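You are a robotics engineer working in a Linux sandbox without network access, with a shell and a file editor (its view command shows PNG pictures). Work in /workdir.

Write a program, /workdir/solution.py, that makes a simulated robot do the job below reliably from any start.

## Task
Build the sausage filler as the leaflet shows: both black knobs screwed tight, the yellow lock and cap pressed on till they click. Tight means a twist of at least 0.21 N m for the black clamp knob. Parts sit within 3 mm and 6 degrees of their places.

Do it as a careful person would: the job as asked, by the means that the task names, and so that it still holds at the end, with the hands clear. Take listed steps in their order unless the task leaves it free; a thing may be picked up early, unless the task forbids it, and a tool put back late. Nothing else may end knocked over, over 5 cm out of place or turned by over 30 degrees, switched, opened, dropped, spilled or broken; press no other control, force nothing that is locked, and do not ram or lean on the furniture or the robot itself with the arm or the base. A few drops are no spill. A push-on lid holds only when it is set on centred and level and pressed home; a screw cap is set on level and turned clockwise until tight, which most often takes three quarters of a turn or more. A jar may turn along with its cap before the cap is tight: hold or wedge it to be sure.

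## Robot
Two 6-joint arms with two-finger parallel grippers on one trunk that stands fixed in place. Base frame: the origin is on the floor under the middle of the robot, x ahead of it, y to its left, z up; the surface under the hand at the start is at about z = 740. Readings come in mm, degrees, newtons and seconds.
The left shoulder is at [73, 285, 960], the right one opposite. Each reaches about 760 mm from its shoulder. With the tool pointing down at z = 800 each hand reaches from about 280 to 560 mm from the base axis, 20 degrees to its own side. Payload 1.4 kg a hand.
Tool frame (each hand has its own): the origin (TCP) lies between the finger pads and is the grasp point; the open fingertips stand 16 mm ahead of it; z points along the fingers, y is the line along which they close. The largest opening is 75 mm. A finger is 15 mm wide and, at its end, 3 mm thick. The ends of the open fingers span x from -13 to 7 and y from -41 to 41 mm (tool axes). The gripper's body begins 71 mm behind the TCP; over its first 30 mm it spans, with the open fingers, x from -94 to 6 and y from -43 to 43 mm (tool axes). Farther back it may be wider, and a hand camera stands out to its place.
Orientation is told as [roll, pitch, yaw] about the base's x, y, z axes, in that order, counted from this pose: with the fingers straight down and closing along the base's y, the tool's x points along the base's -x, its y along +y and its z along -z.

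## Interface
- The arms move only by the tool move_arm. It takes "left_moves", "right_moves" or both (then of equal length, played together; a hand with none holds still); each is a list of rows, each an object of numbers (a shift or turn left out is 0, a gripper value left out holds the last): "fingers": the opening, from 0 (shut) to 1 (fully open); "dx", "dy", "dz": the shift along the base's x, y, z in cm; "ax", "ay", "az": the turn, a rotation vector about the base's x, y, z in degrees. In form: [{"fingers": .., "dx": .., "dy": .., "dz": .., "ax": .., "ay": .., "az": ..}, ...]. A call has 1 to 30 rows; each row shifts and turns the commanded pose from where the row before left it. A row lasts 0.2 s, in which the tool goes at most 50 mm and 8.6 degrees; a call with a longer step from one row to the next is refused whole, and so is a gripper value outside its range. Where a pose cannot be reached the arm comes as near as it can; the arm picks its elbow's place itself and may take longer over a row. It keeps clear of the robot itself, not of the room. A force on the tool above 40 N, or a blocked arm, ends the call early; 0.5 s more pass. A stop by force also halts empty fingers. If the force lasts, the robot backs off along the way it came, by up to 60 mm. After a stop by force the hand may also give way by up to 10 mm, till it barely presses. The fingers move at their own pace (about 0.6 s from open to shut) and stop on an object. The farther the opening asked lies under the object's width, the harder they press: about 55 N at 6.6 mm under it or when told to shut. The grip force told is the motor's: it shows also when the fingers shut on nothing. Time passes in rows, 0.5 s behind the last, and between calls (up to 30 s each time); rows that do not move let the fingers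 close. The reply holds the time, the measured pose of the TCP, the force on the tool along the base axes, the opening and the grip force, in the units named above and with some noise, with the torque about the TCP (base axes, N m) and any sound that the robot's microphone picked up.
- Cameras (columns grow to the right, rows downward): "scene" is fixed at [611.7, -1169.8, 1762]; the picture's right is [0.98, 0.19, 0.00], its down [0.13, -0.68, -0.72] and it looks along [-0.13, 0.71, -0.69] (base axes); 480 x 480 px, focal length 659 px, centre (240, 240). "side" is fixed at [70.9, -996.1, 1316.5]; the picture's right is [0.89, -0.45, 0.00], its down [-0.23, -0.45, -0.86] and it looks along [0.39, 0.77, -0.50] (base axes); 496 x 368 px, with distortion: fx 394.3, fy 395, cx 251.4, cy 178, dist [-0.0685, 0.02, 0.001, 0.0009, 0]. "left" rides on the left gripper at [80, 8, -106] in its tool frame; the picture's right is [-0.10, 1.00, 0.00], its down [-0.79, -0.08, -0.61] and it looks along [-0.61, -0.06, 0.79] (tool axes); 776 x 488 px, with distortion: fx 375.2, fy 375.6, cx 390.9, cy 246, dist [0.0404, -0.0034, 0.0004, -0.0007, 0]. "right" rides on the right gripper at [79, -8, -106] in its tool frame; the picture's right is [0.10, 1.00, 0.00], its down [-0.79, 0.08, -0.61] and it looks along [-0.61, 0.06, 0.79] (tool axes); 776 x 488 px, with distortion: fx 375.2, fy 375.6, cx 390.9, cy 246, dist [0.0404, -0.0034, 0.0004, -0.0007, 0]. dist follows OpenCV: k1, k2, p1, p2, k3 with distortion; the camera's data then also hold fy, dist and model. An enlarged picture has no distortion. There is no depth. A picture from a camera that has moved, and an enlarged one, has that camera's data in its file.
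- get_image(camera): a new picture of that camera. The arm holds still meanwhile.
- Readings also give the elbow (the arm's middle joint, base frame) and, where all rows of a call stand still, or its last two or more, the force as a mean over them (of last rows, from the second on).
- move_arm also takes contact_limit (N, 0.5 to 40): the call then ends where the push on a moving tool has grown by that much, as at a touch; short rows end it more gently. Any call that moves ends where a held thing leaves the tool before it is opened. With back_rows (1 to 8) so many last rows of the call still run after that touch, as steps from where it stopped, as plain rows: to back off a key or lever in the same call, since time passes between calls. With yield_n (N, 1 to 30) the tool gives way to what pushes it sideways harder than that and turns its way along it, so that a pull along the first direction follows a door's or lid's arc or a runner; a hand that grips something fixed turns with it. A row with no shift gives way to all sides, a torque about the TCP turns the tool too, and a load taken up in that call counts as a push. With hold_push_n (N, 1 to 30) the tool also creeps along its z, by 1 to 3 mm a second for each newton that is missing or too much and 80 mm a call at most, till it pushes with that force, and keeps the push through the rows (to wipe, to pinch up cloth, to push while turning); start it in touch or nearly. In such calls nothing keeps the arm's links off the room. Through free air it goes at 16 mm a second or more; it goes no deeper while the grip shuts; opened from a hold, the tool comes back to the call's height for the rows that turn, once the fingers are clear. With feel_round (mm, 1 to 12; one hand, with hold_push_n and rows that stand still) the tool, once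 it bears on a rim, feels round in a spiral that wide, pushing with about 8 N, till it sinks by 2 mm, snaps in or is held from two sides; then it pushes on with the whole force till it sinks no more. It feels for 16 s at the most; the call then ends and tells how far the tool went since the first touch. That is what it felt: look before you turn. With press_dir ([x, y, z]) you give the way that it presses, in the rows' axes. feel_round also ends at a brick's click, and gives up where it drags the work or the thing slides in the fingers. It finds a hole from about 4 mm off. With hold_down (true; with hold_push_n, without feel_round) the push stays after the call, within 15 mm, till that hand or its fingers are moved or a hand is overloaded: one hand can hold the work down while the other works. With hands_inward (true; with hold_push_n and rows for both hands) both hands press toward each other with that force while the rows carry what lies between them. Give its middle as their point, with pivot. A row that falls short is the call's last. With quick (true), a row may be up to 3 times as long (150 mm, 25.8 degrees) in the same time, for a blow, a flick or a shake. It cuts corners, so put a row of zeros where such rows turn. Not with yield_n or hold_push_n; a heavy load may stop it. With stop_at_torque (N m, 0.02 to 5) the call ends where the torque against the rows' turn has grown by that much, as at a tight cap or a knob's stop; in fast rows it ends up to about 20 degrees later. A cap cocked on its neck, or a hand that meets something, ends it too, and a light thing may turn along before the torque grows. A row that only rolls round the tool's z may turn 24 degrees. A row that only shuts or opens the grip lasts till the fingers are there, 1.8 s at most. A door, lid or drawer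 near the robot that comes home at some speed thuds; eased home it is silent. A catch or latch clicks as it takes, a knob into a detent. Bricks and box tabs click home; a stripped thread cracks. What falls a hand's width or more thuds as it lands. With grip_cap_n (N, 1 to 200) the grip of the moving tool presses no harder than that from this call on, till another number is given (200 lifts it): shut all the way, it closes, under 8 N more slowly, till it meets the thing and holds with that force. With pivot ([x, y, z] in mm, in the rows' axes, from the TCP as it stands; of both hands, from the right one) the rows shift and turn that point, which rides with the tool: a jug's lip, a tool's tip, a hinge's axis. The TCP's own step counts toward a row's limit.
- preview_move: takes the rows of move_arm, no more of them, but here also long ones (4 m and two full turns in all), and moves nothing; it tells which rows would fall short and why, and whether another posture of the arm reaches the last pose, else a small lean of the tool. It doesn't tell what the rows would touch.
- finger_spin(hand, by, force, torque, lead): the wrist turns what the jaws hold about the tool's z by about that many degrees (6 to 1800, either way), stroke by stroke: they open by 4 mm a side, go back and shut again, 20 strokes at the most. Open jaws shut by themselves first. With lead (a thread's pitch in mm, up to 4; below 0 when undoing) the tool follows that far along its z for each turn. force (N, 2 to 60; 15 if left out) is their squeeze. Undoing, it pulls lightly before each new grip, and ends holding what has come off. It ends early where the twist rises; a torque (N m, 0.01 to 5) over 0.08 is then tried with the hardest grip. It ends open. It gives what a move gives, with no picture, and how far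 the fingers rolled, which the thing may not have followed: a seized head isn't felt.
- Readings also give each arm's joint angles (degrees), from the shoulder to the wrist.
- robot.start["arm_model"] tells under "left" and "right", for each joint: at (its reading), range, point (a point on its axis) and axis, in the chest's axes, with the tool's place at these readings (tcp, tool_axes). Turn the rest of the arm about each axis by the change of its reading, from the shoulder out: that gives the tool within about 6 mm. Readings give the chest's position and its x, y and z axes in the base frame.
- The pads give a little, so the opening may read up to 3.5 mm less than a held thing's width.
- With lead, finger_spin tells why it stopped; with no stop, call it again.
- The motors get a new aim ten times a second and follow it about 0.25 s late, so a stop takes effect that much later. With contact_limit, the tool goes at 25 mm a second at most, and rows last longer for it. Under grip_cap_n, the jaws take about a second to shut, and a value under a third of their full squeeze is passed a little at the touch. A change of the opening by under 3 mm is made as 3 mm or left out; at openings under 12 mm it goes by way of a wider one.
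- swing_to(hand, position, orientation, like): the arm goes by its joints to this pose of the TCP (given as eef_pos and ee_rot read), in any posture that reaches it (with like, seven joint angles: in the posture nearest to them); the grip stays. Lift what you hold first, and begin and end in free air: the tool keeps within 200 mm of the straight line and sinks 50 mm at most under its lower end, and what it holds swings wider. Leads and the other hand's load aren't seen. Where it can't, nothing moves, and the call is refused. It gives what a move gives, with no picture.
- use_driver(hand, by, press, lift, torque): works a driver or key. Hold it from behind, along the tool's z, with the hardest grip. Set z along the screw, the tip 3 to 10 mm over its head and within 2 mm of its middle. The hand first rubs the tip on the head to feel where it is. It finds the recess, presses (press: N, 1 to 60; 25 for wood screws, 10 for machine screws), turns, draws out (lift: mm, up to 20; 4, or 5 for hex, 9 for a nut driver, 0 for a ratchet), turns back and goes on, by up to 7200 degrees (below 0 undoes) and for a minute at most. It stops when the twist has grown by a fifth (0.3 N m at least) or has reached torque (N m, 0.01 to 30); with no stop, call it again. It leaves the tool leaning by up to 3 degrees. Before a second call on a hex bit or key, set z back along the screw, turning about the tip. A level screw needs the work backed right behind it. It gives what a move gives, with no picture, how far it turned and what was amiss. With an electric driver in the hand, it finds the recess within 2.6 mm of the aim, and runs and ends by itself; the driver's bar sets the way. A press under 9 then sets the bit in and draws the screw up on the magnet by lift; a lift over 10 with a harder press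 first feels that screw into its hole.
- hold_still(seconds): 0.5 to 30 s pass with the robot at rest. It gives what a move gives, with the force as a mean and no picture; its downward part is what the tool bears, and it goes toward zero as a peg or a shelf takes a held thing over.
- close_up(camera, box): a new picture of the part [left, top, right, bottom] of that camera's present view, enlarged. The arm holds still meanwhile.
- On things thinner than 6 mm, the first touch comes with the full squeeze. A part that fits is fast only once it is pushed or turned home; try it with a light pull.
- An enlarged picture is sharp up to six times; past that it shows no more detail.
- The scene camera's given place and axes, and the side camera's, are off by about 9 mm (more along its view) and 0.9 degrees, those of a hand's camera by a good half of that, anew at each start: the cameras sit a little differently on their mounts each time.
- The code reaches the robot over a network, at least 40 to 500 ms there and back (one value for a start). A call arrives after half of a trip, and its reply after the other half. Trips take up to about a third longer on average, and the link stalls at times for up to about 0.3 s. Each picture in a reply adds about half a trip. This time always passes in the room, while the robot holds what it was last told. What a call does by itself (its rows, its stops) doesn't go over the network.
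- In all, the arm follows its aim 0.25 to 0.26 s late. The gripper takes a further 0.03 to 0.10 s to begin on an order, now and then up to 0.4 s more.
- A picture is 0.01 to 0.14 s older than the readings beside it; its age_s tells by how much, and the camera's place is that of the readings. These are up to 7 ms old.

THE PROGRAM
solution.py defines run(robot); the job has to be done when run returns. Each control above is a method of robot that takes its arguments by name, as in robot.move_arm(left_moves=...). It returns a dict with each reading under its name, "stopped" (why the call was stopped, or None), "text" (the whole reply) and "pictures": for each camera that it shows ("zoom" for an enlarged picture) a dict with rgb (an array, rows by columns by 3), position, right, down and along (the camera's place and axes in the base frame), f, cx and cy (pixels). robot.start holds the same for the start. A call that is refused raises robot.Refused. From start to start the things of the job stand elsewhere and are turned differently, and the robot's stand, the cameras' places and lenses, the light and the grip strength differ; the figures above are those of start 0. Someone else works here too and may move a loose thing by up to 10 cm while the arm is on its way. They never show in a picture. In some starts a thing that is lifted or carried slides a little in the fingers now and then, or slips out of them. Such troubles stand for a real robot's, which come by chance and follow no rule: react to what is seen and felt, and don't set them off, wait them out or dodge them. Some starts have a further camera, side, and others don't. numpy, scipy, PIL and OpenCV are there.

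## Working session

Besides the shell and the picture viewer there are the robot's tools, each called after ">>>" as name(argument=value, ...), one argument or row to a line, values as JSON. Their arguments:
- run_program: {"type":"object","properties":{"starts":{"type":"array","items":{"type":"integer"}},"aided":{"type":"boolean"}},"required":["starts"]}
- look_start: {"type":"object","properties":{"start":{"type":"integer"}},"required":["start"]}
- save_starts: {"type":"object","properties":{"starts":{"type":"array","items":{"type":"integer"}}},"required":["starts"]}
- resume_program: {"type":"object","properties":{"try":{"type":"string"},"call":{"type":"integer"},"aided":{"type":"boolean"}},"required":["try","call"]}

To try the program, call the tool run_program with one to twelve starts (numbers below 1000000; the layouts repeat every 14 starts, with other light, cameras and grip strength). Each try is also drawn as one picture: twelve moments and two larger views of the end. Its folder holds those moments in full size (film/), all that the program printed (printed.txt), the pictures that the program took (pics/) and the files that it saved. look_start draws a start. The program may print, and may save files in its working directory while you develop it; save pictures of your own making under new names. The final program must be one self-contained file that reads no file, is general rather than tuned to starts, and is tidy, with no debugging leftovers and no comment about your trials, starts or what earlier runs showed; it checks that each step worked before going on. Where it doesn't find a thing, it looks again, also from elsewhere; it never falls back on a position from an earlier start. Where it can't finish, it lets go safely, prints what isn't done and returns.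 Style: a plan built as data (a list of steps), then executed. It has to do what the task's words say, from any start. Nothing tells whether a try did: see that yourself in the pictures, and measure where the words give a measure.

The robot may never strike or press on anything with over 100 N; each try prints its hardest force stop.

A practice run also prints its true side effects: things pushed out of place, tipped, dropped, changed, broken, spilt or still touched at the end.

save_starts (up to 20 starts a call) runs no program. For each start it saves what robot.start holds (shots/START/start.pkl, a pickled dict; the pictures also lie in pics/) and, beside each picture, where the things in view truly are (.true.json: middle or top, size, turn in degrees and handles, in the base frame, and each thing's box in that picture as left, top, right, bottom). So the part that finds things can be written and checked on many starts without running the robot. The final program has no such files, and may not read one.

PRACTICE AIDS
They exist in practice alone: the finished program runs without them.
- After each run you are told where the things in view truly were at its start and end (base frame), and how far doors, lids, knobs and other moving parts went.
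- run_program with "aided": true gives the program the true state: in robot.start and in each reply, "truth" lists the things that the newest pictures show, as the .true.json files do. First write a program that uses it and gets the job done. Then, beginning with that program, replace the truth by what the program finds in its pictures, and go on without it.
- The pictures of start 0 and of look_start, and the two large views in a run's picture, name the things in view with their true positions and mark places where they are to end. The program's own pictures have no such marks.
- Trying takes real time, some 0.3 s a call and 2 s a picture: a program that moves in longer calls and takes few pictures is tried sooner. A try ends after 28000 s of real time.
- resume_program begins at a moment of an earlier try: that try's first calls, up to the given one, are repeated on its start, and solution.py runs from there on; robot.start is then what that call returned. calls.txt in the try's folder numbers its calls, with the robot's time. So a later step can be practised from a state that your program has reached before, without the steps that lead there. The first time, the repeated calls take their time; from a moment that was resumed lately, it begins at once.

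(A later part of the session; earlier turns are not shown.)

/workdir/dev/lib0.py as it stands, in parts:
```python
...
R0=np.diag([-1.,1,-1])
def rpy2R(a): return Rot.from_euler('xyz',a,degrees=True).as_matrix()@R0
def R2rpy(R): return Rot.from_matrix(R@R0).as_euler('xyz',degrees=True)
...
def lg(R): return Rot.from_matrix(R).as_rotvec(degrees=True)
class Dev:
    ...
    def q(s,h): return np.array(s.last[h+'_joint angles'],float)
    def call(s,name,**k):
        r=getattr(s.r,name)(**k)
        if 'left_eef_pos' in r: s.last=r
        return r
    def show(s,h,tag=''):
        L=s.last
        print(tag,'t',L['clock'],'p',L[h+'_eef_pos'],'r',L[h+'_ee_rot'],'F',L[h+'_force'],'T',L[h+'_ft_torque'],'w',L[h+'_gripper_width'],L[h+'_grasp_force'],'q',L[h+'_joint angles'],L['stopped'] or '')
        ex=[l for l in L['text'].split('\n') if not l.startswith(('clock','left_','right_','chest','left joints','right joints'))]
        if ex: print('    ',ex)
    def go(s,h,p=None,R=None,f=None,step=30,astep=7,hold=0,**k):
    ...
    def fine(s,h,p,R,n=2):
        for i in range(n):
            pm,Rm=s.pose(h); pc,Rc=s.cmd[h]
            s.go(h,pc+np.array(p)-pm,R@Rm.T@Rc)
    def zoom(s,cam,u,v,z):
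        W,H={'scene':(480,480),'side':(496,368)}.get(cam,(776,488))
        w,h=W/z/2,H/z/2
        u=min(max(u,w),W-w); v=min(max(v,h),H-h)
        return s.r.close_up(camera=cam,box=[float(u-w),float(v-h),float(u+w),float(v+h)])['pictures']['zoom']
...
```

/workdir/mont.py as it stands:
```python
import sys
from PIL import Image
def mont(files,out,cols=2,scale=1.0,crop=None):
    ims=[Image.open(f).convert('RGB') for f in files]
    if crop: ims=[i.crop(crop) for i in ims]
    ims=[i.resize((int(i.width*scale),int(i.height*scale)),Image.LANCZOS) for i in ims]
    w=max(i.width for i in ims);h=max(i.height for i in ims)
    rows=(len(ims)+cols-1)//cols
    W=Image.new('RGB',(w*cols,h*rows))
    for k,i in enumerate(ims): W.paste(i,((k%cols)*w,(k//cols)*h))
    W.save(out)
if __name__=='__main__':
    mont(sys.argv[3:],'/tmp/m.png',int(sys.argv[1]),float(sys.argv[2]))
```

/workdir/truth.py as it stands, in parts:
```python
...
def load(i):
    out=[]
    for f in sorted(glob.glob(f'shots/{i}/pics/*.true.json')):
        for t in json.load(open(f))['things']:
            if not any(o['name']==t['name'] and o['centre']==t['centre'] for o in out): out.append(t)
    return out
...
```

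>>> run_program(
  starts=[0],
)

```text
start 0: the program ran to its end; ended at 84 s after 76 calls; force stops 0; side effects: none; picture: runs/006_start0/film.png
truly, at the start (base frame, mm): sausage filler base middle [525.0, -126.0, 841.0], turned -24.0 degrees; filling nozzle middle [523.0, 26.0, 753.0], turned -100.0 degrees; blue sealing ring middle [420.0, 264.0, 756.0], turned -80.0 degrees; filler barrel middle [641.0, 125.0, 795.0], turned 160.0 degrees; piston middle [631.0, 299.0, 829.0], turned 65.0 degrees; red bridge middle [580.0, -393.0, 761.0], turned -79.0 degrees; nylon washer middle [453.0, -368.0, 742.0], turned 61.0 degrees; nylon washer middle [318.0, -423.0, 742.0], turned 117.0 degrees; hand wheel middle [402.0, -561.0, 747.0], turned 2.0 degrees; yellow nozzle lock middle [297.0, -84.0, 746.0], turned 175.0 degrees; black clamp knob middle [373.0, -207.0, 748.0], turned 1.0 degrees; black clamp knob middle [638.0, -260.0, 748.0], turned -173.0 degrees; yellow spindle cap middle [344.0, -153.0, 748.0], turned -119.0 degrees; washer rest middle [390.0, -290.0, 747.0], turned -90.0 degrees; nozzle rest middle [430.0, 70.0, 748.0], turned -90.0 degrees; lock rest middle [390.0, 160.0, 746.0], turned -90.0 degrees
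truly, at the end (base frame, mm): sausage filler base middle [525.0, -126.0, 841.0], turned -24.0 degrees; filling nozzle middle [523.0, 26.0, 753.0], turned -100.0 degrees; blue sealing ring middle [420.0, 264.0, 756.0], turned -80.0 degrees; filler barrel middle [641.0, 125.0, 795.0], turned 160.0 degrees; piston middle [631.0, 299.0, 829.0], turned 65.0 degrees; red bridge middle [580.0, -393.0, 761.0], turned -79.0 degrees; nylon washer middle [453.0, -368.0, 742.0], turned 61.0 degrees; nylon washer middle [318.0, -423.0, 742.0], turned 117.0 degrees; hand wheel middle [402.0, -561.0, 747.0], turned 2.0 degrees; yellow nozzle lock middle [297.0, -84.0, 746.0], turned 175.0 degrees; black clamp knob middle [373.0, -207.0, 748.0], turned 1.0 degrees; black clamp knob middle [638.0, -260.0, 748.0], turned -173.0 degrees; yellow spindle cap middle [344.0, -153.0, 748.0], turned -119.0 degrees; washer rest middle [390.0, -290.0, 747.0], turned -90.0 degrees; seal board middle [420.0, 264.0, 747.0], turned -80.0 degrees; lock rest middle [390.0, 160.0, 746.0], turned -90.0 degrees
[297, -84, 746] [305.23 -77.63 838.34] [306.3 -77.  839.8]
[297, -84, 746] [295.6  -73.69 838.34] [299.6 -69.6 840. ]
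[358, -180, 748] [ 366.23 -173.63  840.34] [ 370.3 -172.6  842.2]
resync right [-15.74 117.02   0.  ]
[402, -561, 747] [ 409.04 -559.92  848.78] [ 410.9 -560.1  850. ]
resync right [  5.21   0.03 -57.  ]
resync right [ -28.21 -105.9   -45.  ]
[453, -368, 742] [ 463.31 -366.6   834.34] [ 462.5 -363.4  833.7]
resync right [ -2.13   7.4  -52.8 ]
resync right [-66.07  28.63 -47.4 ]
[580, -393, 761] [ 530.37 -394.43  932.33] [ 533.8 -394.9  932.2]
resync right [  6.06  -3.04 -50.5 ]
resync right [  24.5  -159.11  -54.6 ]
[503, -176, 790] [ 500.7  -181.59  929.56] [ 498.1 -180.6  939.3]
resync right [-4.71  2.58 19.47]
resync right [ -4.41   2.08 -60.5 ]
[503, -176, 780] [ 474.39 -238.36  867.63] [ 480.6 -239.8  872.3]
resync right [ -0.46 -16.82   1.6 ]
resync right [ -2.56 -17.42   5.82]
[503, -176, 790] [ 474.06 -178.38  995.68] [ 470.4 -194.5 1000.1]
resync right [ -6.23 -33.55  10.25]
resync right [ -6.33 -33.15 -48.6 ]
resync left [-109.12  106.3    -0.4 ]
resync left [-102.02  100.9    63.86]
[523, 26, 753] [508.02  36.3  930.34] [413.3 129.7 990.2]
resync left [-196.74  194.3   123.72]
resync left [-197.14  193.1    -9.9 ]
resync left [ -2.37 -79.73 -21.1 ]
resync left [-16.17   0.77  11.67]
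[420, 264, 756] [424.77 263.23 867.23] [442.2 262.  860.3]
resync left [ -4.46  -2.43 -17.9 ]
[631, 299, 900] [563.16 298.23 988.27] [566.6 297.7 991.4]
resync left [12.38 -2.46 35.03]
resync left [12.92 92.51 14.93]
resync left [30.52 89.61 23.03]
[641, 125, 800] [ 555.48  144.09 1041.37] [ 587.9  232.6 1055.4]
```

```bash
cd /workdir; ls runs/006_start0/pics/*.png | xargs -n1 basename | tr '\n' ' '; python3 - <<'E'
from PIL import Image
import glob
fs=sorted(glob.glob('runs/006_start0/pics/*zoom.png'))
ims=[Image.open(f).rotate(180) for f in fs]
W=Image.new('RGB',(776*2,488*3))
for k,i in enumerate([0,1,2,3,4,5]): W.paste(ims[i],((k%2)*776,(k//2)*488))
W.resize((1164,1098),Image.LANCZOS).save('/tmp/m.png')
W=Image.new('RGB',(776*2,488*3))
for k,i in enumerate([6,7,8,9,10,11]): W.paste(ims[i],((k%2)*776,(k//2)*488))
W.save('/tmp/m2.png')
E
```

```text
000_left.png 000_right.png 000_scene.png 000_side.png 007_zoom.png 014_zoom.png 020_zoom.png 026_zoom.png 032_zoom.png 038_zoom.png 044_right.png 045_zoom.png 046_zoom.png 052_right.png 053_zoom.png 054_zoom.png 060_right.png 061_zoom.png 062_zoom.png 070_zoom.png 076_zoom.png 082_left.png 083_zoom.png 084_zoom.png 090_zoom.png 
```

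View /tmp/m.png

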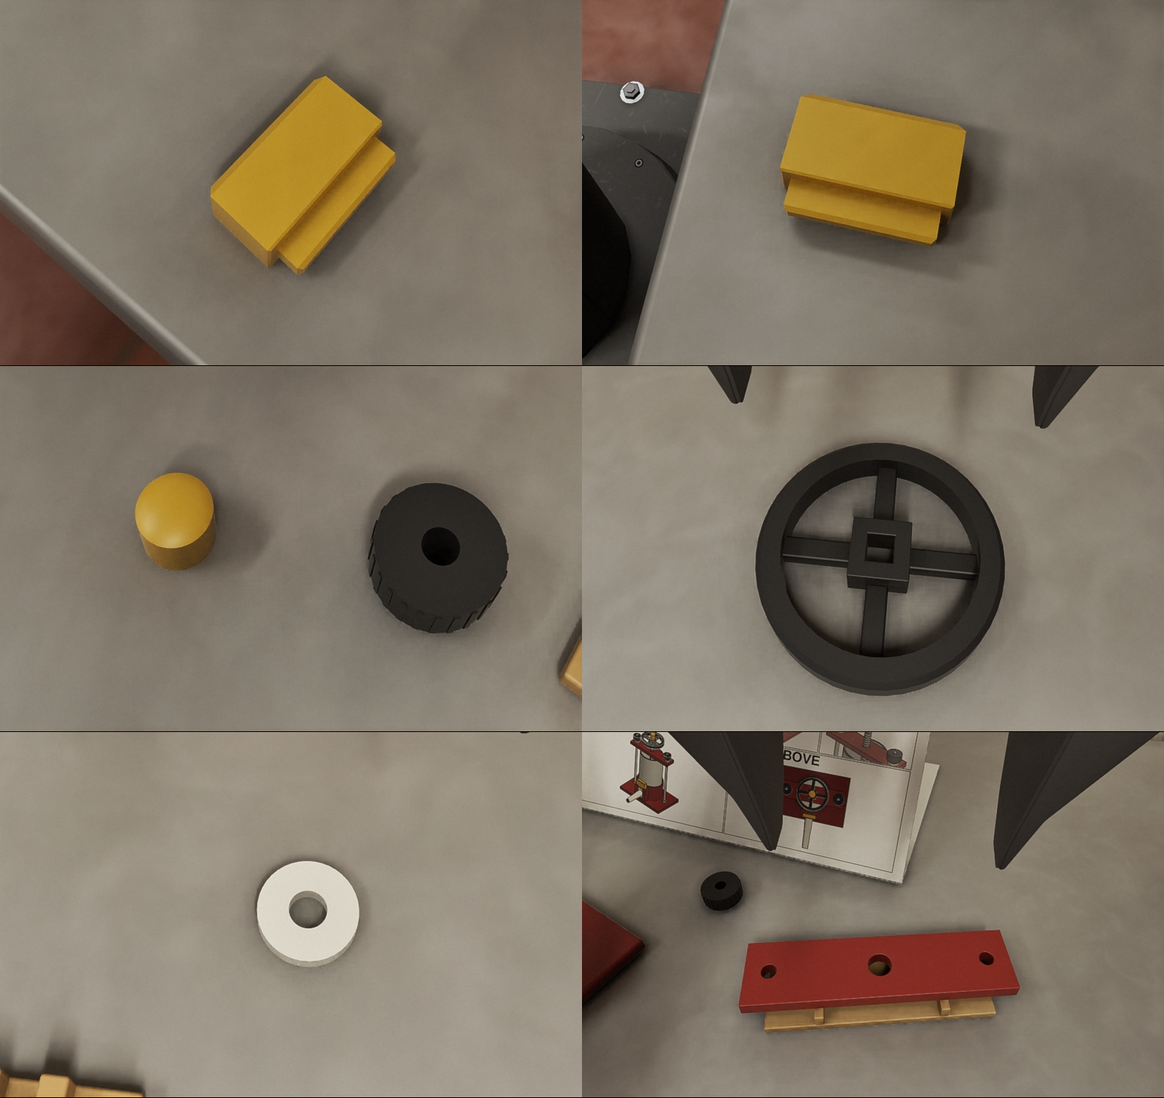

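View /tmp/m2.png

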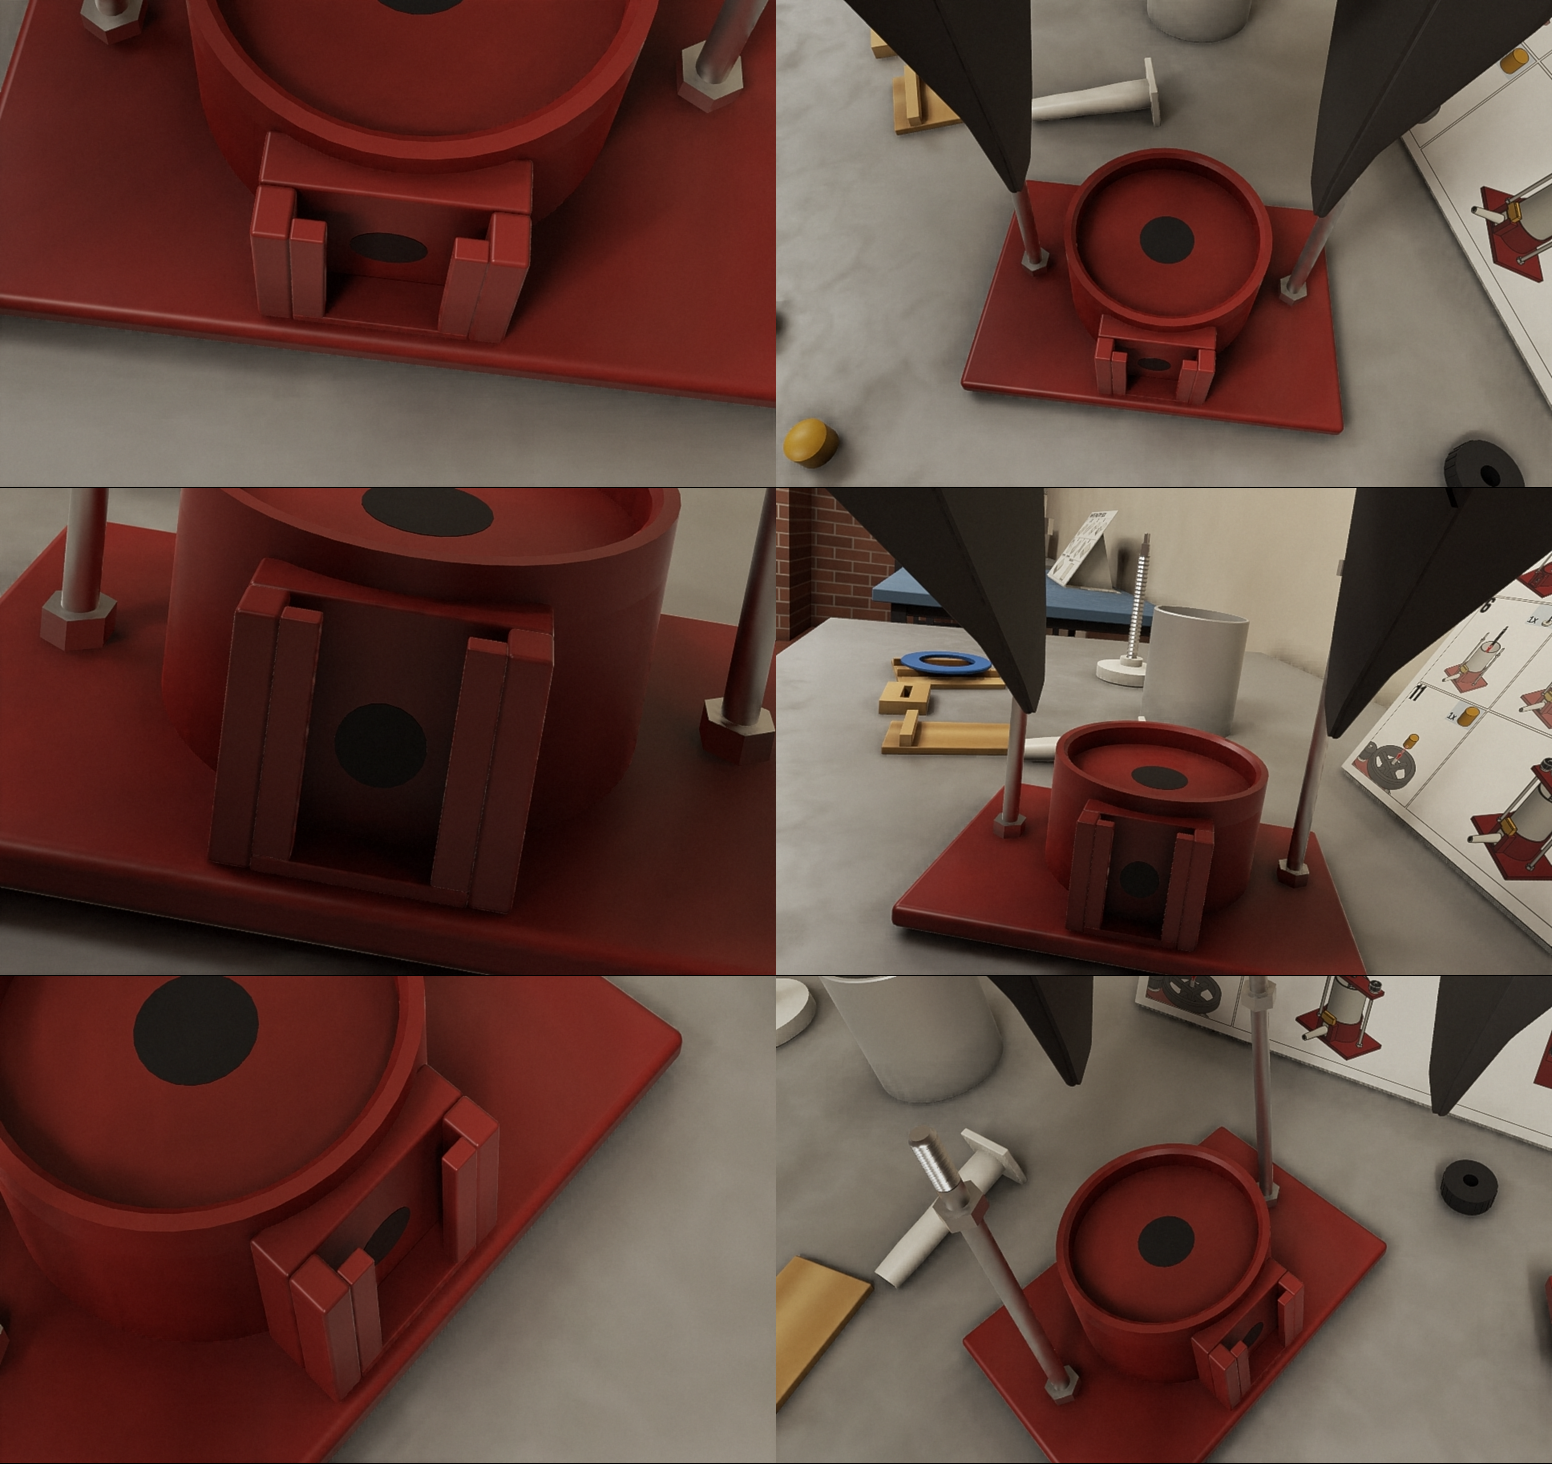

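```bash
cd /workdir; python3 - <<'E'
from PIL import Image
import glob
fs=sorted(glob.glob('runs/006_start0/pics/*zoom.png'))
ims=[Image.open(f).rotate(180) for f in fs]
W=Image.new('RGB',(776*2,488*2))
for k,i in enumerate([13,14,15,16]): W.paste(ims[i],((k%2)*776,(k//2)*488))
W.resize((1164,732),Image.LANCZOS).save('/tmp/m.png')
E
```

```text
(no output)
```

View /tmp/m.png

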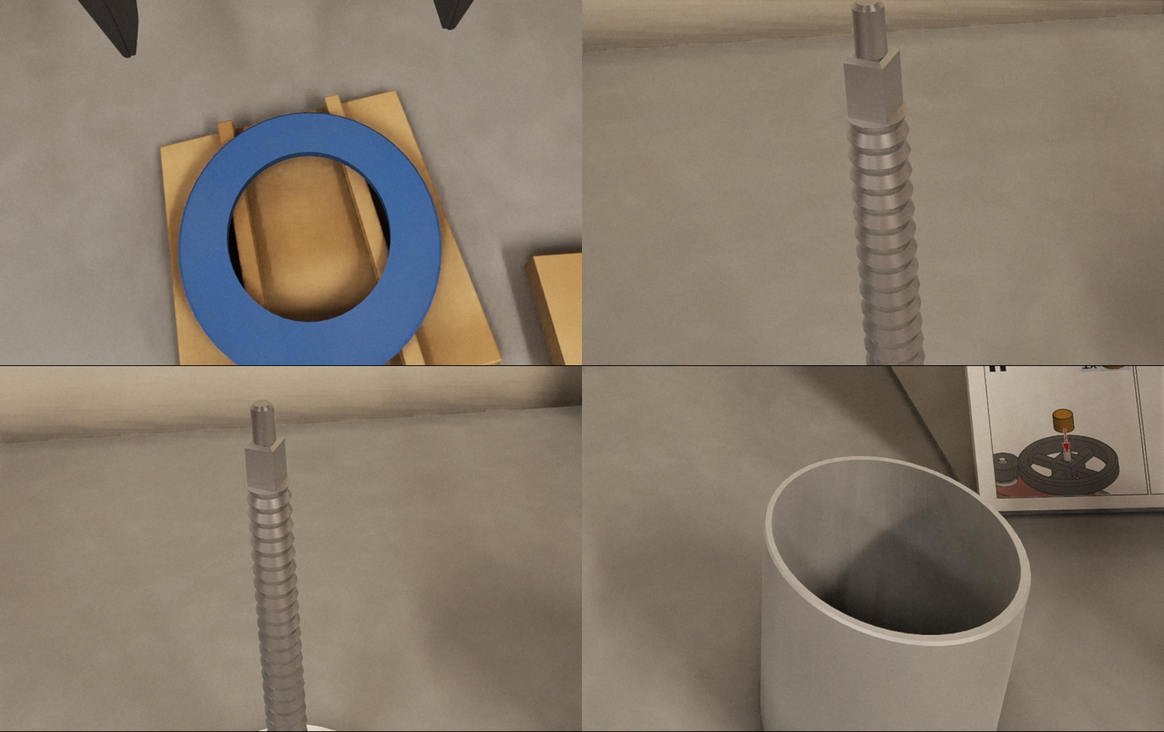

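```bash
cd /workdir; cat > dev/kin.py <<'E'
SIDE={'left':1,'right':-1}
QLO=np.array([-148,-88,2,-88,2,-118.]); QHI=np.array([173,118,175,88,178,118.])
def Rz(a): c,s=np.cos(np.radians(a)),np.sin(np.radians(a)); return np.array([[c,-s,0],[s,c,0],[0,0,1]])
def Ry(a): c,s=np.cos(np.radians(a)),np.sin(np.radians(a)); return np.array([[c,0,s],[0,1,0],[-s,0,c]])
def Rx(a): c,s=np.cos(np.radians(a)),np.sin(np.radians(a)); return np.array([[1,0,0],[0,c,-s],[0,s,c]])
L1,L2,L3,BEND=264.,252.2,74.1,13.76
TOOL=np.array([44.4,0,166.1])
def fk(h,q):
    s=SIDE[h]; A=Rz(-s*q[0]); ez=np.array([0,0,1.])
    p=np.array([60,300.*s,960])+A@np.array([20.,0,0])
    p=p+A@Ry(q[1])@ez*L1+A@Ry(q[1]+q[2]-BEND)@ez*L2
    B=A@Ry(q[1]+q[2]+q[3]); p=p+B@ez*L3
    R=B@Rx(s*(90-q[4]))@Rz(-s*q[5])
    return p+R@TOOL,R
def ik(h,p,R):
    s=SIDE[h]; w=np.array(p)-R@TOOL-np.array([60,300.*s,960])
    az=np.degrees(np.arctan2(w[1],w[0])); A=Rz(az); M=A.T@R
    t=np.degrees(np.arctan2(M[0,2],M[2,2]))%360
    N=Ry(t).T@M
    a=np.degrees(np.arctan2(-N[1,2],N[2,2])); b=np.degrees(np.arctan2(-N[0,1],N[0,0]))
    r=np.hypot(w[0],w[1])-20-L3*np.sin(np.radians(t)); z=w[2]-L3*np.cos(np.radians(t))
    c=(r*r+z*z-L1*L1-L2*L2)/(2*L1*L2)
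    if abs(c)>1: return None
    e=np.arccos(c); q2=np.degrees(np.arctan2(r,z)-np.arctan2(L2*np.sin(e),L1+L2*np.cos(e))); q3=np.degrees(e)+BEND
    return np.array([-s*az,q2,q3,t-q2-q3,90-s*a,-s*b])
E
cat > /tmp/t.py <<'E'
exec(open('dev/lib0.py').read()); exec(open('dev/kin.py').read())
for i in (0,2,5,12):
    s=pickle.load(open(f'shots/{i}/start.pkl','rb'))
    for h in SIDE:
        m=s['arm_model'][h]; q=np.delete(m['at'],2); p,R=fk(h,q)
        print(h,q,p-np.array(m['tcp'])-[0,0,960],lg(R@np.array(m['tool_axes'])),ik(h,p,R)-q, p-s[h+'_eef_pos'], lg(R@rpy2R(s[h+'_ee_rot']).T))
p,R=fk('right',[0.4,5.4,96.4,40.6,90.1,0.7]);print(p,R2rpy(R))
p,R=fk('right',[7.8, -4.5, 82.3, 65.3, 93.8, 6.5]);print(p,R2rpy(R))
for z in (745,800,850,900,950,1000,1050,1100):
    o=[]
    for t in (0,10,20,30,45,60):
        ok=[r for r in range(0,800,5) if (q:=ik('right',[60+r,-300,z],Ry(-t)@R0)) is not None and (q>QLO+2).all() and (q<QHI-2).all() and q[2]>35]
        o.append((ok[0],ok[-1]) if ok else None)
    print(z,o)
E
python3 /tmp/t.py
```

```text
left [48.27 24.53 74.49 80.24 90.46 47.36] [-0.47 -0.02  0.09] [-0.01 -0.    0.  ] [ 0.  0. -0.  0.  0.  0.] [-0.47 -0.02 -0.01] [-0.03 -0.04 -0.01]
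right [  7.74   2.31 103.11  74.68  89.64   7.48] [-0.4  -0.05  0.1 ] [-0. -0. -0.] [-0. -0.  0.  0.  0. -0.] [-0.5  -0.05  0.1 ] [ 0.04  0.05 -0.04]
left [47.45 23.17 76.78 79.69 90.38 46.76] [-0.43  0.03  0.07] [0. 0. 0.] [ 0. -0. -0.  0.  0.  0.] [-0.63 -0.07  0.17] [-0.   -0.02  0.01]
right [-52.14   3.77 101.87  74.37  90.05 -51.4 ] [-0.41  0.01  0.09] [-0. -0. -0.] [ 0.  0.  0. -0.  0.  0.] [-0.31  0.01  0.19] [-0.02  0.05 -0.04]
left [16.88 14.15 89.3  76.37 90.29 16.24] [-0.5   0.    0.06] [ 0.    0.01 -0.  ] [ 0. -0.  0. -0.  0.  0.] [-0.5   0.1  -0.04] [ 0.03  0.05 -0.04]
right [-21.83   6.63  98.84  74.69  90.49 -21.22] [-0.48 -0.01  0.07] [-0.  0.  0.] [ 0. -0.  0. -0.  0.  0.] [-0.38  0.09  0.07] [ 0.    0.03 -0.01]
left [42.29 12.85 91.03 76.05 89.9  41.62] [-0.38  0.04  0.07] [-0.    0.    0.01] [ 0.  0. -0.  0.  0.  0.] [-0.38  0.04  0.17] [-0.02  0.01  0.03]
right [-44.03   4.28 101.75  74.24  90.59 -43.38] [-0.47  0.02  0.05] [0.01 0.   0.  ] [-0. -0. -0. -0.  0. -0.] [-0.27  0.12  0.05] [0.06 0.   0.05]
[ 468.27 -296.9  1014.06] [  0.44 -37.6   -0.48]
[ 392.68 -260.48 1115.04] [  1.1  -37.05  -0.34]
745 [(70, 480), (110, 520), (155, 565), (195, 605), (255, 665), (340, 710)]
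800 [(25, 475), (60, 515), (110, 560), (165, 600), (245, 660), (300, 710)]
850 [(0, 465), (0, 505), (25, 550), (70, 590), (180, 655), (290, 710)]
900 [(0, 445), (15, 490), (25, 530), (45, 575), (120, 645), (185, 700)]
950 [(40, 410), (40, 465), (40, 510), (45, 555), (90, 625), (160, 690)]
1000 [(110, 335), (85, 425), (70, 480), (60, 530), (90, 600), (125, 670)]
1050 [None, (170, 340), (115, 440), (85, 495), (90, 570), (125, 645)]
1100 [None, None, (215, 340), (135, 445), (90, 530), (125, 615)]
```

```bash
cd /workdir; sed -i 's/TOOL=np.array(\[44.4,0,166.1\])/TOOL=np.array([44.0,0,166.2])/' dev/kin.py; cat > dev/e3.py <<'E'
def run(robot):
    d=Dev(robot); h='right'
    d.go('left',[280,250,1000])
    B=np.array([525,-126,740.]); A=Rz(-24)
    R=Rz(66)@Ry(-20)@R0
    c=B+A@[0,-48,55]
    d.go(h,c+A@[0,-60,130],R,f=0.5); d.go(h,c+[0,0,50],R); d.fine(h,c+[0,0,50],R); d.show(h)
    robot.get_image(camera=h)
    R=Rz(66)@Ry(-20)@R0
    d.go(h,c+A@[0,-8,-25]+[0,0,60],R,f=1.0); d.go(h,c+A@[0,-8,-20],R,step=10); d.fine(h,c+A@[0,-8,-20],R); d.show(h)
    d.call('move_arm',right_moves=[dict(fingers=0)],grip_cap_n=200); d.show(h)
    robot.get_image(camera=h)
    for i in range(6):
        d.call('move_arm',right_moves=[dict(dx=-0.5,dy=-0.5)]*3); d.show(h)
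    for i in range(3):
        d.call('move_arm',right_moves=[dict(az=-3)]*5,pivot=list(A@[0,56,0])); d.show(h)
    for i in range(4):
        d.call('move_arm',right_moves=[dict(dz=0.5)]*2); d.show(h)
    robot.close_up(camera='side',box=[190,100,330,240])
    d.call('move_arm',right_moves=[dict(dz=-0.5)]*8); d.show(h)
    d.call('move_arm',right_moves=[dict(fingers=1)]); d.call('move_arm',right_moves=[dict(dz=2)]*5); d.show(h)
E
cat dev/lib0.py dev/kin.py dev/e3.py > solution.py
```

```text
(no output)
```

>>> run_program(
  starts=[0],
)

```text
start 0: the program ran to its end; ended at 38 s after 29 calls; force stops 0; side effects: none; picture: runs/007_start0/film.png
truly, at the start (base frame, mm): sausage filler base middle [525.0, -126.0, 841.0], turned -24.0 degrees; filling nozzle middle [523.0, 26.0, 753.0], turned -100.0 degrees; blue sealing ring middle [420.0, 264.0, 756.0], turned -80.0 degrees; filler barrel middle [641.0, 125.0, 795.0], turned 160.0 degrees; piston middle [631.0, 299.0, 829.0], turned 65.0 degrees; red bridge middle [580.0, -393.0, 761.0], turned -79.0 degrees; nylon washer middle [453.0, -368.0, 742.0], turned 61.0 degrees; nylon washer middle [318.0, -423.0, 742.0], turned 117.0 degrees; hand wheel middle [402.0, -561.0, 747.0], turned 2.0 degrees; yellow nozzle lock middle [297.0, -84.0, 746.0], turned 175.0 degrees; black clamp knob middle [373.0, -207.0, 748.0], turned 1.0 degrees; black clamp knob middle [638.0, -260.0, 748.0], turned -173.0 degrees; yellow spindle cap middle [344.0, -153.0, 748.0], turned -119.0 degrees; washer rest middle [390.0, -290.0, 747.0], turned -90.0 degrees; nozzle rest middle [430.0, 70.0, 748.0], turned -90.0 degrees; lock rest middle [390.0, 160.0, 746.0], turned -90.0 degrees
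truly, at the end (base frame, mm): sausage filler base middle [506.0, -155.0, 841.0], turned -38.0 degrees; filling nozzle middle [523.0, 26.0, 753.0], turned -100.0 degrees; blue sealing ring middle [420.0, 264.0, 756.0], turned -80.0 degrees; filler barrel middle [641.0, 125.0, 795.0], turned 160.0 degrees; piston middle [631.0, 299.0, 829.0], turned 65.0 degrees; red bridge middle [580.0, -393.0, 761.0], turned -79.0 degrees; nylon washer middle [453.0, -368.0, 742.0], turned 61.0 degrees; nylon washer middle [318.0, -423.0, 742.0], turned 117.0 degrees; hand wheel middle [402.0, -561.0, 747.0], turned 2.0 degrees; yellow nozzle lock middle [297.0, -84.0, 746.0], turned 175.0 degrees; black clamp knob middle [367.0, -187.0, 748.0], turned 0.0 degrees; black clamp knob middle [638.0, -260.0, 748.0], turned -173.0 degrees; yellow spindle cap middle [344.0, -153.0, 748.0], turned -119.0 degrees; washer rest middle [366.0, -297.0, 747.0], turned -75.0 degrees; bridge rest middle [580.0, -393.0, 748.0], turned -79.0 degrees; seal board middle [420.0, 264.0, 747.0], turned -80.0 degrees
t 16.6 p [496.9, -188.4, 770.1] r [-0.2, -21.9, 65.6] F [12.2, 1.2, 3.3] T [0.28, 1.42, 0.05] w 52.4 54.9 q [12.2, 45.0, 0.0, 90.9, 30.5, 72.6, -51.3] 
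 t 17.8 p [494.4, -192.8, 768.5] r [-1.1, -25.7, 64.9] F [14.2, 3.6, 0.0] T [0.38, 1.68, -0.26] w 52.7 55.2 q [10.7, 42.5, 0.0, 96.7, 24.1, 70.2, -51.0] 
 t 19.1 p [485.2, -199.6, 767.8] r [-0.7, -27.7, 63.2] F [16.8, 5.2, -0.1] T [0.51, 1.89, -0.58] w 53.0 54.7 q [9.4, 40.2, 0.0, 101.6, 20.3, 68.4, -50.2] 
 t 20.3 p [470.4, -210.7, 767.6] r [0.2, -28.6, 61.9] F [16.2, 7.0, 0.2] T [0.62, 1.62, -0.99] w 53.0 55.4 q [7.7, 37.6, 0.0, 106.7, 18.2, 67.0, -50.7] 
 t 22.4 p [423.5, -250.9, 755.7] r [1.6, -20.6, 65.6] F [-1.1, -0.1, 0.8] T [-0.01, -0.06, 0.0] w 0.0 38.1 q [5.0, 34.8, 0.0, 113.5, 22.7, 71.3, -59.4] stopped in row 3 (right hand): the held thing left the tool; the commanded pose is now the measured one
     ['stopped in row 3 (right hand): the held thing left the tool; the commanded pose is now the measured one']
 t 23.6 p [418.3, -259.4, 755.6] r [0.9, -21.9, 66.0] F [5.8, 1.2, -1.4] T [-0.01, 0.06, -0.05] w 0.0 37.7 q [3.3, 33.3, 0.0, 116.5, 20.6, 70.3, -61.2] 
 t 25.3 p [405.4, -259.4, 755.3] r [0.7, -21.8, 52.1] F [6.0, -1.9, -1.6] T [0.08, 0.04, 0.08] w 0.0 38.1 q [3.9, 29.9, 0.0, 123.1, 12.5, 73.5, -46.2] 
 t 26.9 p [392.6, -253.2, 755.2] r [0.8, -21.3, 36.8] F [6.9, -0.8, -1.3] T [0.03, 0.03, 0.12] w 0.0 37.7 q [6.0, 27.3, 0.0, 128.3, 6.3, 78.6, -29.2] 
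 t 28.6 p [377.8, -244.6, 755.1] r [1.4, -21.2, 21.7] F [5.3, 0.1, -1.6] T [0.02, 0.05, 0.09] w 0.0 37.8 q [8.4, 24.8, 0.0, 133.0, 1.8, 83.9, -12.4] 
 t 29.7 p [374.0, -244.9, 761.7] r [1.6, -20.7, 20.9] F [4.2, -1.5, -3.8] T [0.01, -0.08, 0.11] w 0.0 37.5 q [8.5, 23.2, 0.0, 133.2, 3.7, 84.1, -11.6] 
 t 30.7 p [369.8, -244.1, 770.4] r [1.8, -20.2, 20.8] F [2.1, -0.2, -3.5] T [0.02, -0.07, 0.08] w 0.0 38.2 q [8.7, 21.1, 0.0, 133.2, 6.3, 84.1, -11.4] 
 t 31.8 p [365.1, -244.8, 777.6] r [1.9, -19.5, 20.8] F [0.4, -0.7, -3.2] T [0.06, -0.06, 0.05] w 0.0 38.0 q [8.7, 19.4, 0.0, 133.2, 8.7, 84.1, -11.4] 
 t 32.8 p [365.8, -244.6, 787.4] r [1.9, -19.6, 20.8] F [0.5, -0.7, -4.9] T [0.03, -0.08, 0.09] w 0.0 38.1 q [8.7, 17.6, 0.0, 132.5, 11.1, 84.1, -11.4] 
 t 35.3 p [373.9, -243.1, 761.4] r [1.6, -21.1, 20.9] F [0.5, -0.4, 2.2] T [0.01, 0.05, 0.07] w 0.0 37.6 q [8.7, 23.1, 0.0, 133.5, 3.1, 84.1, -11.4] 
 t 38.3 p [371.7, -244.1, 848.4] r [1.7, -20.7, 20.8] F [-0.1, -0.7, -3.6] T [0.02, -0.1, 0.08] w 74.8 0.0 q [8.7, 8.8, 0.0, 126.5, 24.8, 84.1, -11.4]
```

```bash
cd /workdir; cat > dev/e4.py <<'E'
def run(robot):
    d=Dev(robot); h='right'
    d.go('left',[280,250,1000])
    S=robot.start['pictures']['side']
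    def sz(X,z):
        v=np.array(X)-S['position']; c=np.array([v@S['right'],v@S['down'],v@S['along']])
        return d.zoom('side',S['cx']+S['f']*c[0]/c[2],S['cy']+S['f']*c[1]/c[2],z)
    P=np.array([300,-600,950.])
    v=P-S['position']; v/=np.linalg.norm(v); az=np.degrees(np.arctan2(v[1],v[0])); el=np.degrees(np.arcsin(-v[2]))
    print(az,el)
    for R,f in [(Rz(az)@Ry(el)@Rz(-90)@R0,1.0),(Rz(az)@Ry(el)@Rz(-90)@R0,0.1),(Rz(az-90)@Rx(-el)@Rz(-90)@R0,1.0),(Rz(az-90)@Rx(-el)@Rz(-90)@R0,0.1)]:
        print(ik(h,P,R))
        d.go(h,P,R,f=f); d.fine(h,P,R); d.show(h)
        sz(P-R[:,2]*110,1.5)
E
cat dev/lib0.py dev/kin.py dev/e4.py > solution.py; python3 - <<'E'
exec(open('/workdir/dev/lib0.py').read()); exec(open('/workdir/dev/kin.py').read())
for P in ([300,-600,950.],[300,-500,950.],[350,-450,920.]):
  v=np.array(P)-[70.9,-996.1,1316.5]; v/=np.linalg.norm(v); az=np.degrees(np.arctan2(v[1],v[0])); el=np.degrees(np.arcsin(-v[2]))
  print(az,el,ik('right',P,Rz(az)@Ry(el)@Rz(-90)@R0),ik('right',P,Rz(az)@Ry(el)@Rz(-180)@R0),ik('right',P,Rz(az)@Ry(el)@R0))
E
```

```text
59.95537121555886 38.69291044717325 [-35.11  29.2   82.95  63.8  128.51  -6.48] [-41.11  18.34  92.28  60.65 127.85  75.94] [-30.25  21.83 100.13  57.88 128.69 -90.26]
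65.21241003589981 33.84971468765507 [-22.86  17.71  97.35  66.24 123.83   2.32] [-29.51   6.32 105.62  64.9  123.72  84.32] [-15.72  11.92 110.59  63.52 123.37 -79.12]
62.929398658547846 32.88328672809679 [-13.62  28.68  88.55  71.32 121.87  15.9 ] [-18.07  15.89 100.87  69.01 122.43 100.68] [ -6.03  24.99 100.03  68.05 120.45 -65.39]
```

```bash
cd /workdir; python3 - <<'E'
s=open('dev/e4.py').read()
a=s.index("    for R,f in"); b=s.index("        print(ik")
s=s[:a]+"    for R,f in [(Rz(az)@Ry(el)@Rz(-90)@R0,1.0),(Rz(az)@Ry(el)@R0,1.0),(Rz(az)@Ry(el)@R0,0.1),(Rz(az)@Ry(el)@Rz(-180)@R0,1.0),(Rz(az)@Ry(el)@Rz(-180)@R0,0.1)]:\n"+s[b:]
s=s.replace("        d.go(h,P,R,f=f); d.fine(h,P,R); d.show(h)","        d.go(h,P,Rz(az)@Ry(el)@Rz(-90)@R0); d.go(h,P,R,f=f); d.fine(h,P,R); d.show(h)")
s+='''
    d.go(h,P,Rz(az)@Ry(el)@Rz(-90)@R0,f=1)
    d.go(h,[330,-380,980],Ry(-30)@R0)
    B=np.array([525,-126,740.]); A=Rz(-24)
    rods={'right':B+A@[70,0,140],'left':B+A@[-70,0,140]}
    RR={'right':Rz(35)@Ry(-45)@R0,'left':Rz(-45)@Ry(-45)@R0}
    for h in rods:
        back=RR[h][:,2]*[1,1,0]*100
        d.go(h,rods[h]-back+[0,0,60],RR[h],f=0.8);d.go(h,rods[h]-back,RR[h]); d.go(h,rods[h],RR[h],step=10); d.fine(h,rods[h],RR[h]); d.show(h)
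        robot.get_image(camera=h)
    d.call('move_arm',left_moves=[dict(fingers=0)],right_moves=[dict(fingers=0)],grip_cap_n=200)
    for i in range(6):
        d.call('move_arm',left_moves=[dict(dz=0.5)]*3,right_moves=[dict(dz=0.5)]*3); d.show('left'); d.show('right')
    sz(B+[0,0,100],2)
    d.call('move_arm',left_moves=[dict(dx=-0.6,az=0)]*10,right_moves=[dict(dx=-1.4,dy=-0.5)]*10); d.show('left'); d.show('right')
    d.call('move_arm',left_moves=[dict(dz=-0.5)]*18,right_moves=[dict(dz=-0.5)]*18); d.show('left'); d.show('right')
    d.call('move_arm',left_moves=[dict(fingers=.8)],right_moves=[dict(fingers=.8)])
    d.call('move_arm',left_moves=[dict(dx=-1,dy=1)]*5,right_moves=[dict(dx=-1,dy=-1)]*5)
'''
open('dev/e4.py','w').write(s)
E
cat dev/lib0.py dev/kin.py dev/e4.py > solution.py
```

```text
(no output)
```

>>> run_program(
  starts=[0],
)

```text
start 0: the program ran to its end; ended at 82 s after 52 calls; force stops 0; side effects: none; picture: runs/008_start0/film.png
truly, at the start (base frame, mm): sausage filler base middle [525.0, -126.0, 841.0], turned -24.0 degrees; filling nozzle middle [523.0, 26.0, 753.0], turned -100.0 degrees; blue sealing ring middle [420.0, 264.0, 756.0], turned -80.0 degrees; filler barrel middle [641.0, 125.0, 795.0], turned 160.0 degrees; piston middle [631.0, 299.0, 829.0], turned 65.0 degrees; red bridge middle [580.0, -393.0, 761.0], turned -79.0 degrees; nylon washer middle [453.0, -368.0, 742.0], turned 61.0 degrees; nylon washer middle [318.0, -423.0, 742.0], turned 117.0 degrees; hand wheel middle [402.0, -561.0, 747.0], turned 2.0 degrees; yellow nozzle lock middle [297.0, -84.0, 746.0], turned 175.0 degrees; black clamp knob middle [373.0, -207.0, 748.0], turned 1.0 degrees; black clamp knob middle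 [638.0, -260.0, 748.0], turned -173.0 degrees; yellow spindle cap middle [344.0, -153.0, 748.0], turned -119.0 degrees; washer rest middle [390.0, -290.0, 747.0], turned -90.0 degrees; nozzle rest middle [430.0, 70.0, 748.0], turned -90.0 degrees; lock rest middle [390.0, 160.0, 746.0], turned -90.0 degrees
truly, at the end (base frame, mm): sausage filler base middle [412.0, -152.0, 849.0], turned -62.0 degrees; filling nozzle middle [523.0, 26.0, 753.0], turned -100.0 degrees; blue sealing ring middle [420.0, 264.0, 756.0], turned -80.0 degrees; filler barrel middle [641.0, 125.0, 795.0], turned 160.0 degrees; piston middle [631.0, 299.0, 829.0], turned 65.0 degrees; red bridge middle [580.0, -393.0, 761.0], turned -79.0 degrees; nylon washer middle [453.0, -368.0, 742.0], turned 61.0 degrees; nylon washer middle [318.0, -423.0, 742.0], turned 117.0 degrees; hand wheel middle [402.0, -561.0, 747.0], turned 2.0 degrees; yellow nozzle lock middle [297.0, -84.0, 746.0], turned 175.0 degrees; black clamp knob middle [364.0, -211.0, 749.0], turned 9.0 degrees; black clamp knob middle [638.0, -260.0, 748.0], turned -173.0 degrees; yellow spindle cap middle [340.0, -154.0, 748.0], turned -115.0 degrees; washer rest middle [390.0, -291.0, 747.0], turned -90.0 degrees; nozzle rest middle [430.0, 70.0, 748.0], turned -90.0 degrees; lock rest middle [390.0, 160.0, 746.0], turned -90.0 degrees
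 89.7, -0.3] 
 t 65.5 p [455.8, -100.5, 879.8] r [-0.7, -44.2, -45.9] F [-5.4, 4.6, -5.0] T [-0.18, -0.09, -0.04] w 10.5 55.2 q [45.0, 39.6, 0.0, 82.8, 13.4, 88.7, -0.7] 
 t 65.5 p [587.6, -153.7, 879.1] r [0.8, -44.1, 34.2] F [-5.6, -0.8, -6.1] T [0.16, 0.11, 0.12] w 13.9 55.2 q [12.0, 37.9, 0.0, 85.2, 15.2, 74.0, -16.4] 
 t 66.8 p [450.9, -98.3, 880.3] r [-1.0, -42.3, -46.5] F [-6.4, 6.0, -7.8] T [-0.83, -1.04, 0.03] w 10.5 55.2 q [45.0, 39.7, 0.0, 81.4, 16.6, 87.9, -1.1] 
 t 66.8 p [582.3, -154.8, 880.1] r [1.3, -42.0, 33.5] F [-4.5, -0.6, -8.9] T [0.11, 0.1, 0.1] w 13.9 55.1 q [12.1, 37.9, 0.0, 83.9, 18.5, 74.6, -16.3] 
 t 68.1 p [445.1, -99.4, 883.8] r [-0.7, -40.9, -47.6] F [-8.5, 5.6, -11.5] T [-0.91, -1.22, -0.05] w 10.5 55.8 q [45.6, 39.6, 0.0, 80.0, 19.5, 88.0, -1.6] 
 t 68.1 p [575.2, -157.3, 882.0] r [2.4, -39.5, 32.3] F [-6.4, -1.7, -10.7] T [0.22, 0.2, 0.06] w 13.9 55.4 q [12.1, 37.9, 0.0, 82.2, 22.9, 75.1, -16.0] 
 t 69.3 p [436.7, -98.5, 888.8] r [-1.5, -38.6, -48.2] F [-9.6, 5.8, -12.4] T [-0.76, -1.05, -0.16] w 10.5 54.8 q [45.9, 39.5, 0.0, 77.9, 24.0, 87.1, -1.8] 
 t 69.3 p [566.5, -158.6, 883.8] r [4.0, -36.9, 31.0] F [-7.6, -1.0, -14.0] T [0.17, 0.2, 0.01] w 13.9 55.4 q [12.1, 37.9, 0.0, 80.6, 27.2, 74.9, -15.5] 
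 t 70.6 p [427.5, -97.8, 895.1] r [-2.4, -36.4, -48.7] F [-10.4, 4.8, -12.7] T [-0.53, -0.92, -0.25] w 10.5 55.2 q [46.2, 39.4, 0.0, 75.6, 28.7, 86.2, -2.0] 
 t 70.6 p [555.8, -160.1, 885.6] r [5.5, -33.5, 30.0] F [-12.2, -2.7, -17.5] T [0.13, 0.14, -0.05] w 13.9 55.2 q [12.2, 38.1, 0.0, 78.5, 32.5, 75.0, -15.3] 
 t 71.9 p [427.3, -97.3, 907.9] r [-2.4, -35.7, -48.8] F [-10.1, 6.4, -14.0] T [-0.6, -0.77, -0.29] w 10.5 55.2 q [46.2, 39.3, 0.0, 72.5, 32.5, 86.1, -2.1] 
 t 71.9 p [555.1, -160.4, 897.4] r [5.7, -32.7, 29.8] F [-10.0, -1.7, -16.7] T [0.23, 0.24, -0.02] w 13.9 54.9 q [12.2, 38.2, 0.0, 75.5, 36.4, 75.1, -15.3] 
 t 74.8 p [353.5, -95.6, 906.9] r [-2.3, -32.3, -53.5] F [-0.1, -8.9, -6.4] T [-0.49, -0.78, -0.82] w 11.6 55.2 q [52.6, 30.8, 0.0, 85.2, 31.8, 87.2, -0.8] 
 t 74.8 p [431.2, -219.8, 904.9] r [2.0, -32.4, 29.9] F [16.8, 0.2, -16.7] T [-0.05, 0.48, -0.1] w 12.6 55.2 q [8.5, 8.6, 0.0, 115.6, 25.9, 76.9, -18.4] 
 t 79.0 p [376.7, -94.9, 883.9] r [-9.0, -39.2, -39.7] F [-2.3, 5.5, 11.5] T [-0.75, 1.14, 0.08] w 10.5 54.8 q [49.7, 29.7, 0.0, 95.8, 14.5, 87.4, 7.7] 
 t 79.0 p [451.2, -212.6, 883.3] r [-0.8, -43.3, 31.7] F [-1.7, -2.7, 7.5] T [0.03, 0.02, -0.24] w 12.6 54.9 q [8.2, 8.6, 0.0, 126.4, 3.9, 74.9, -17.5]
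```

```bash
cd /workdir; python3 mont.py 3 1 runs/008_start0/pics/*zoom.png
```

```text
(no output)
```

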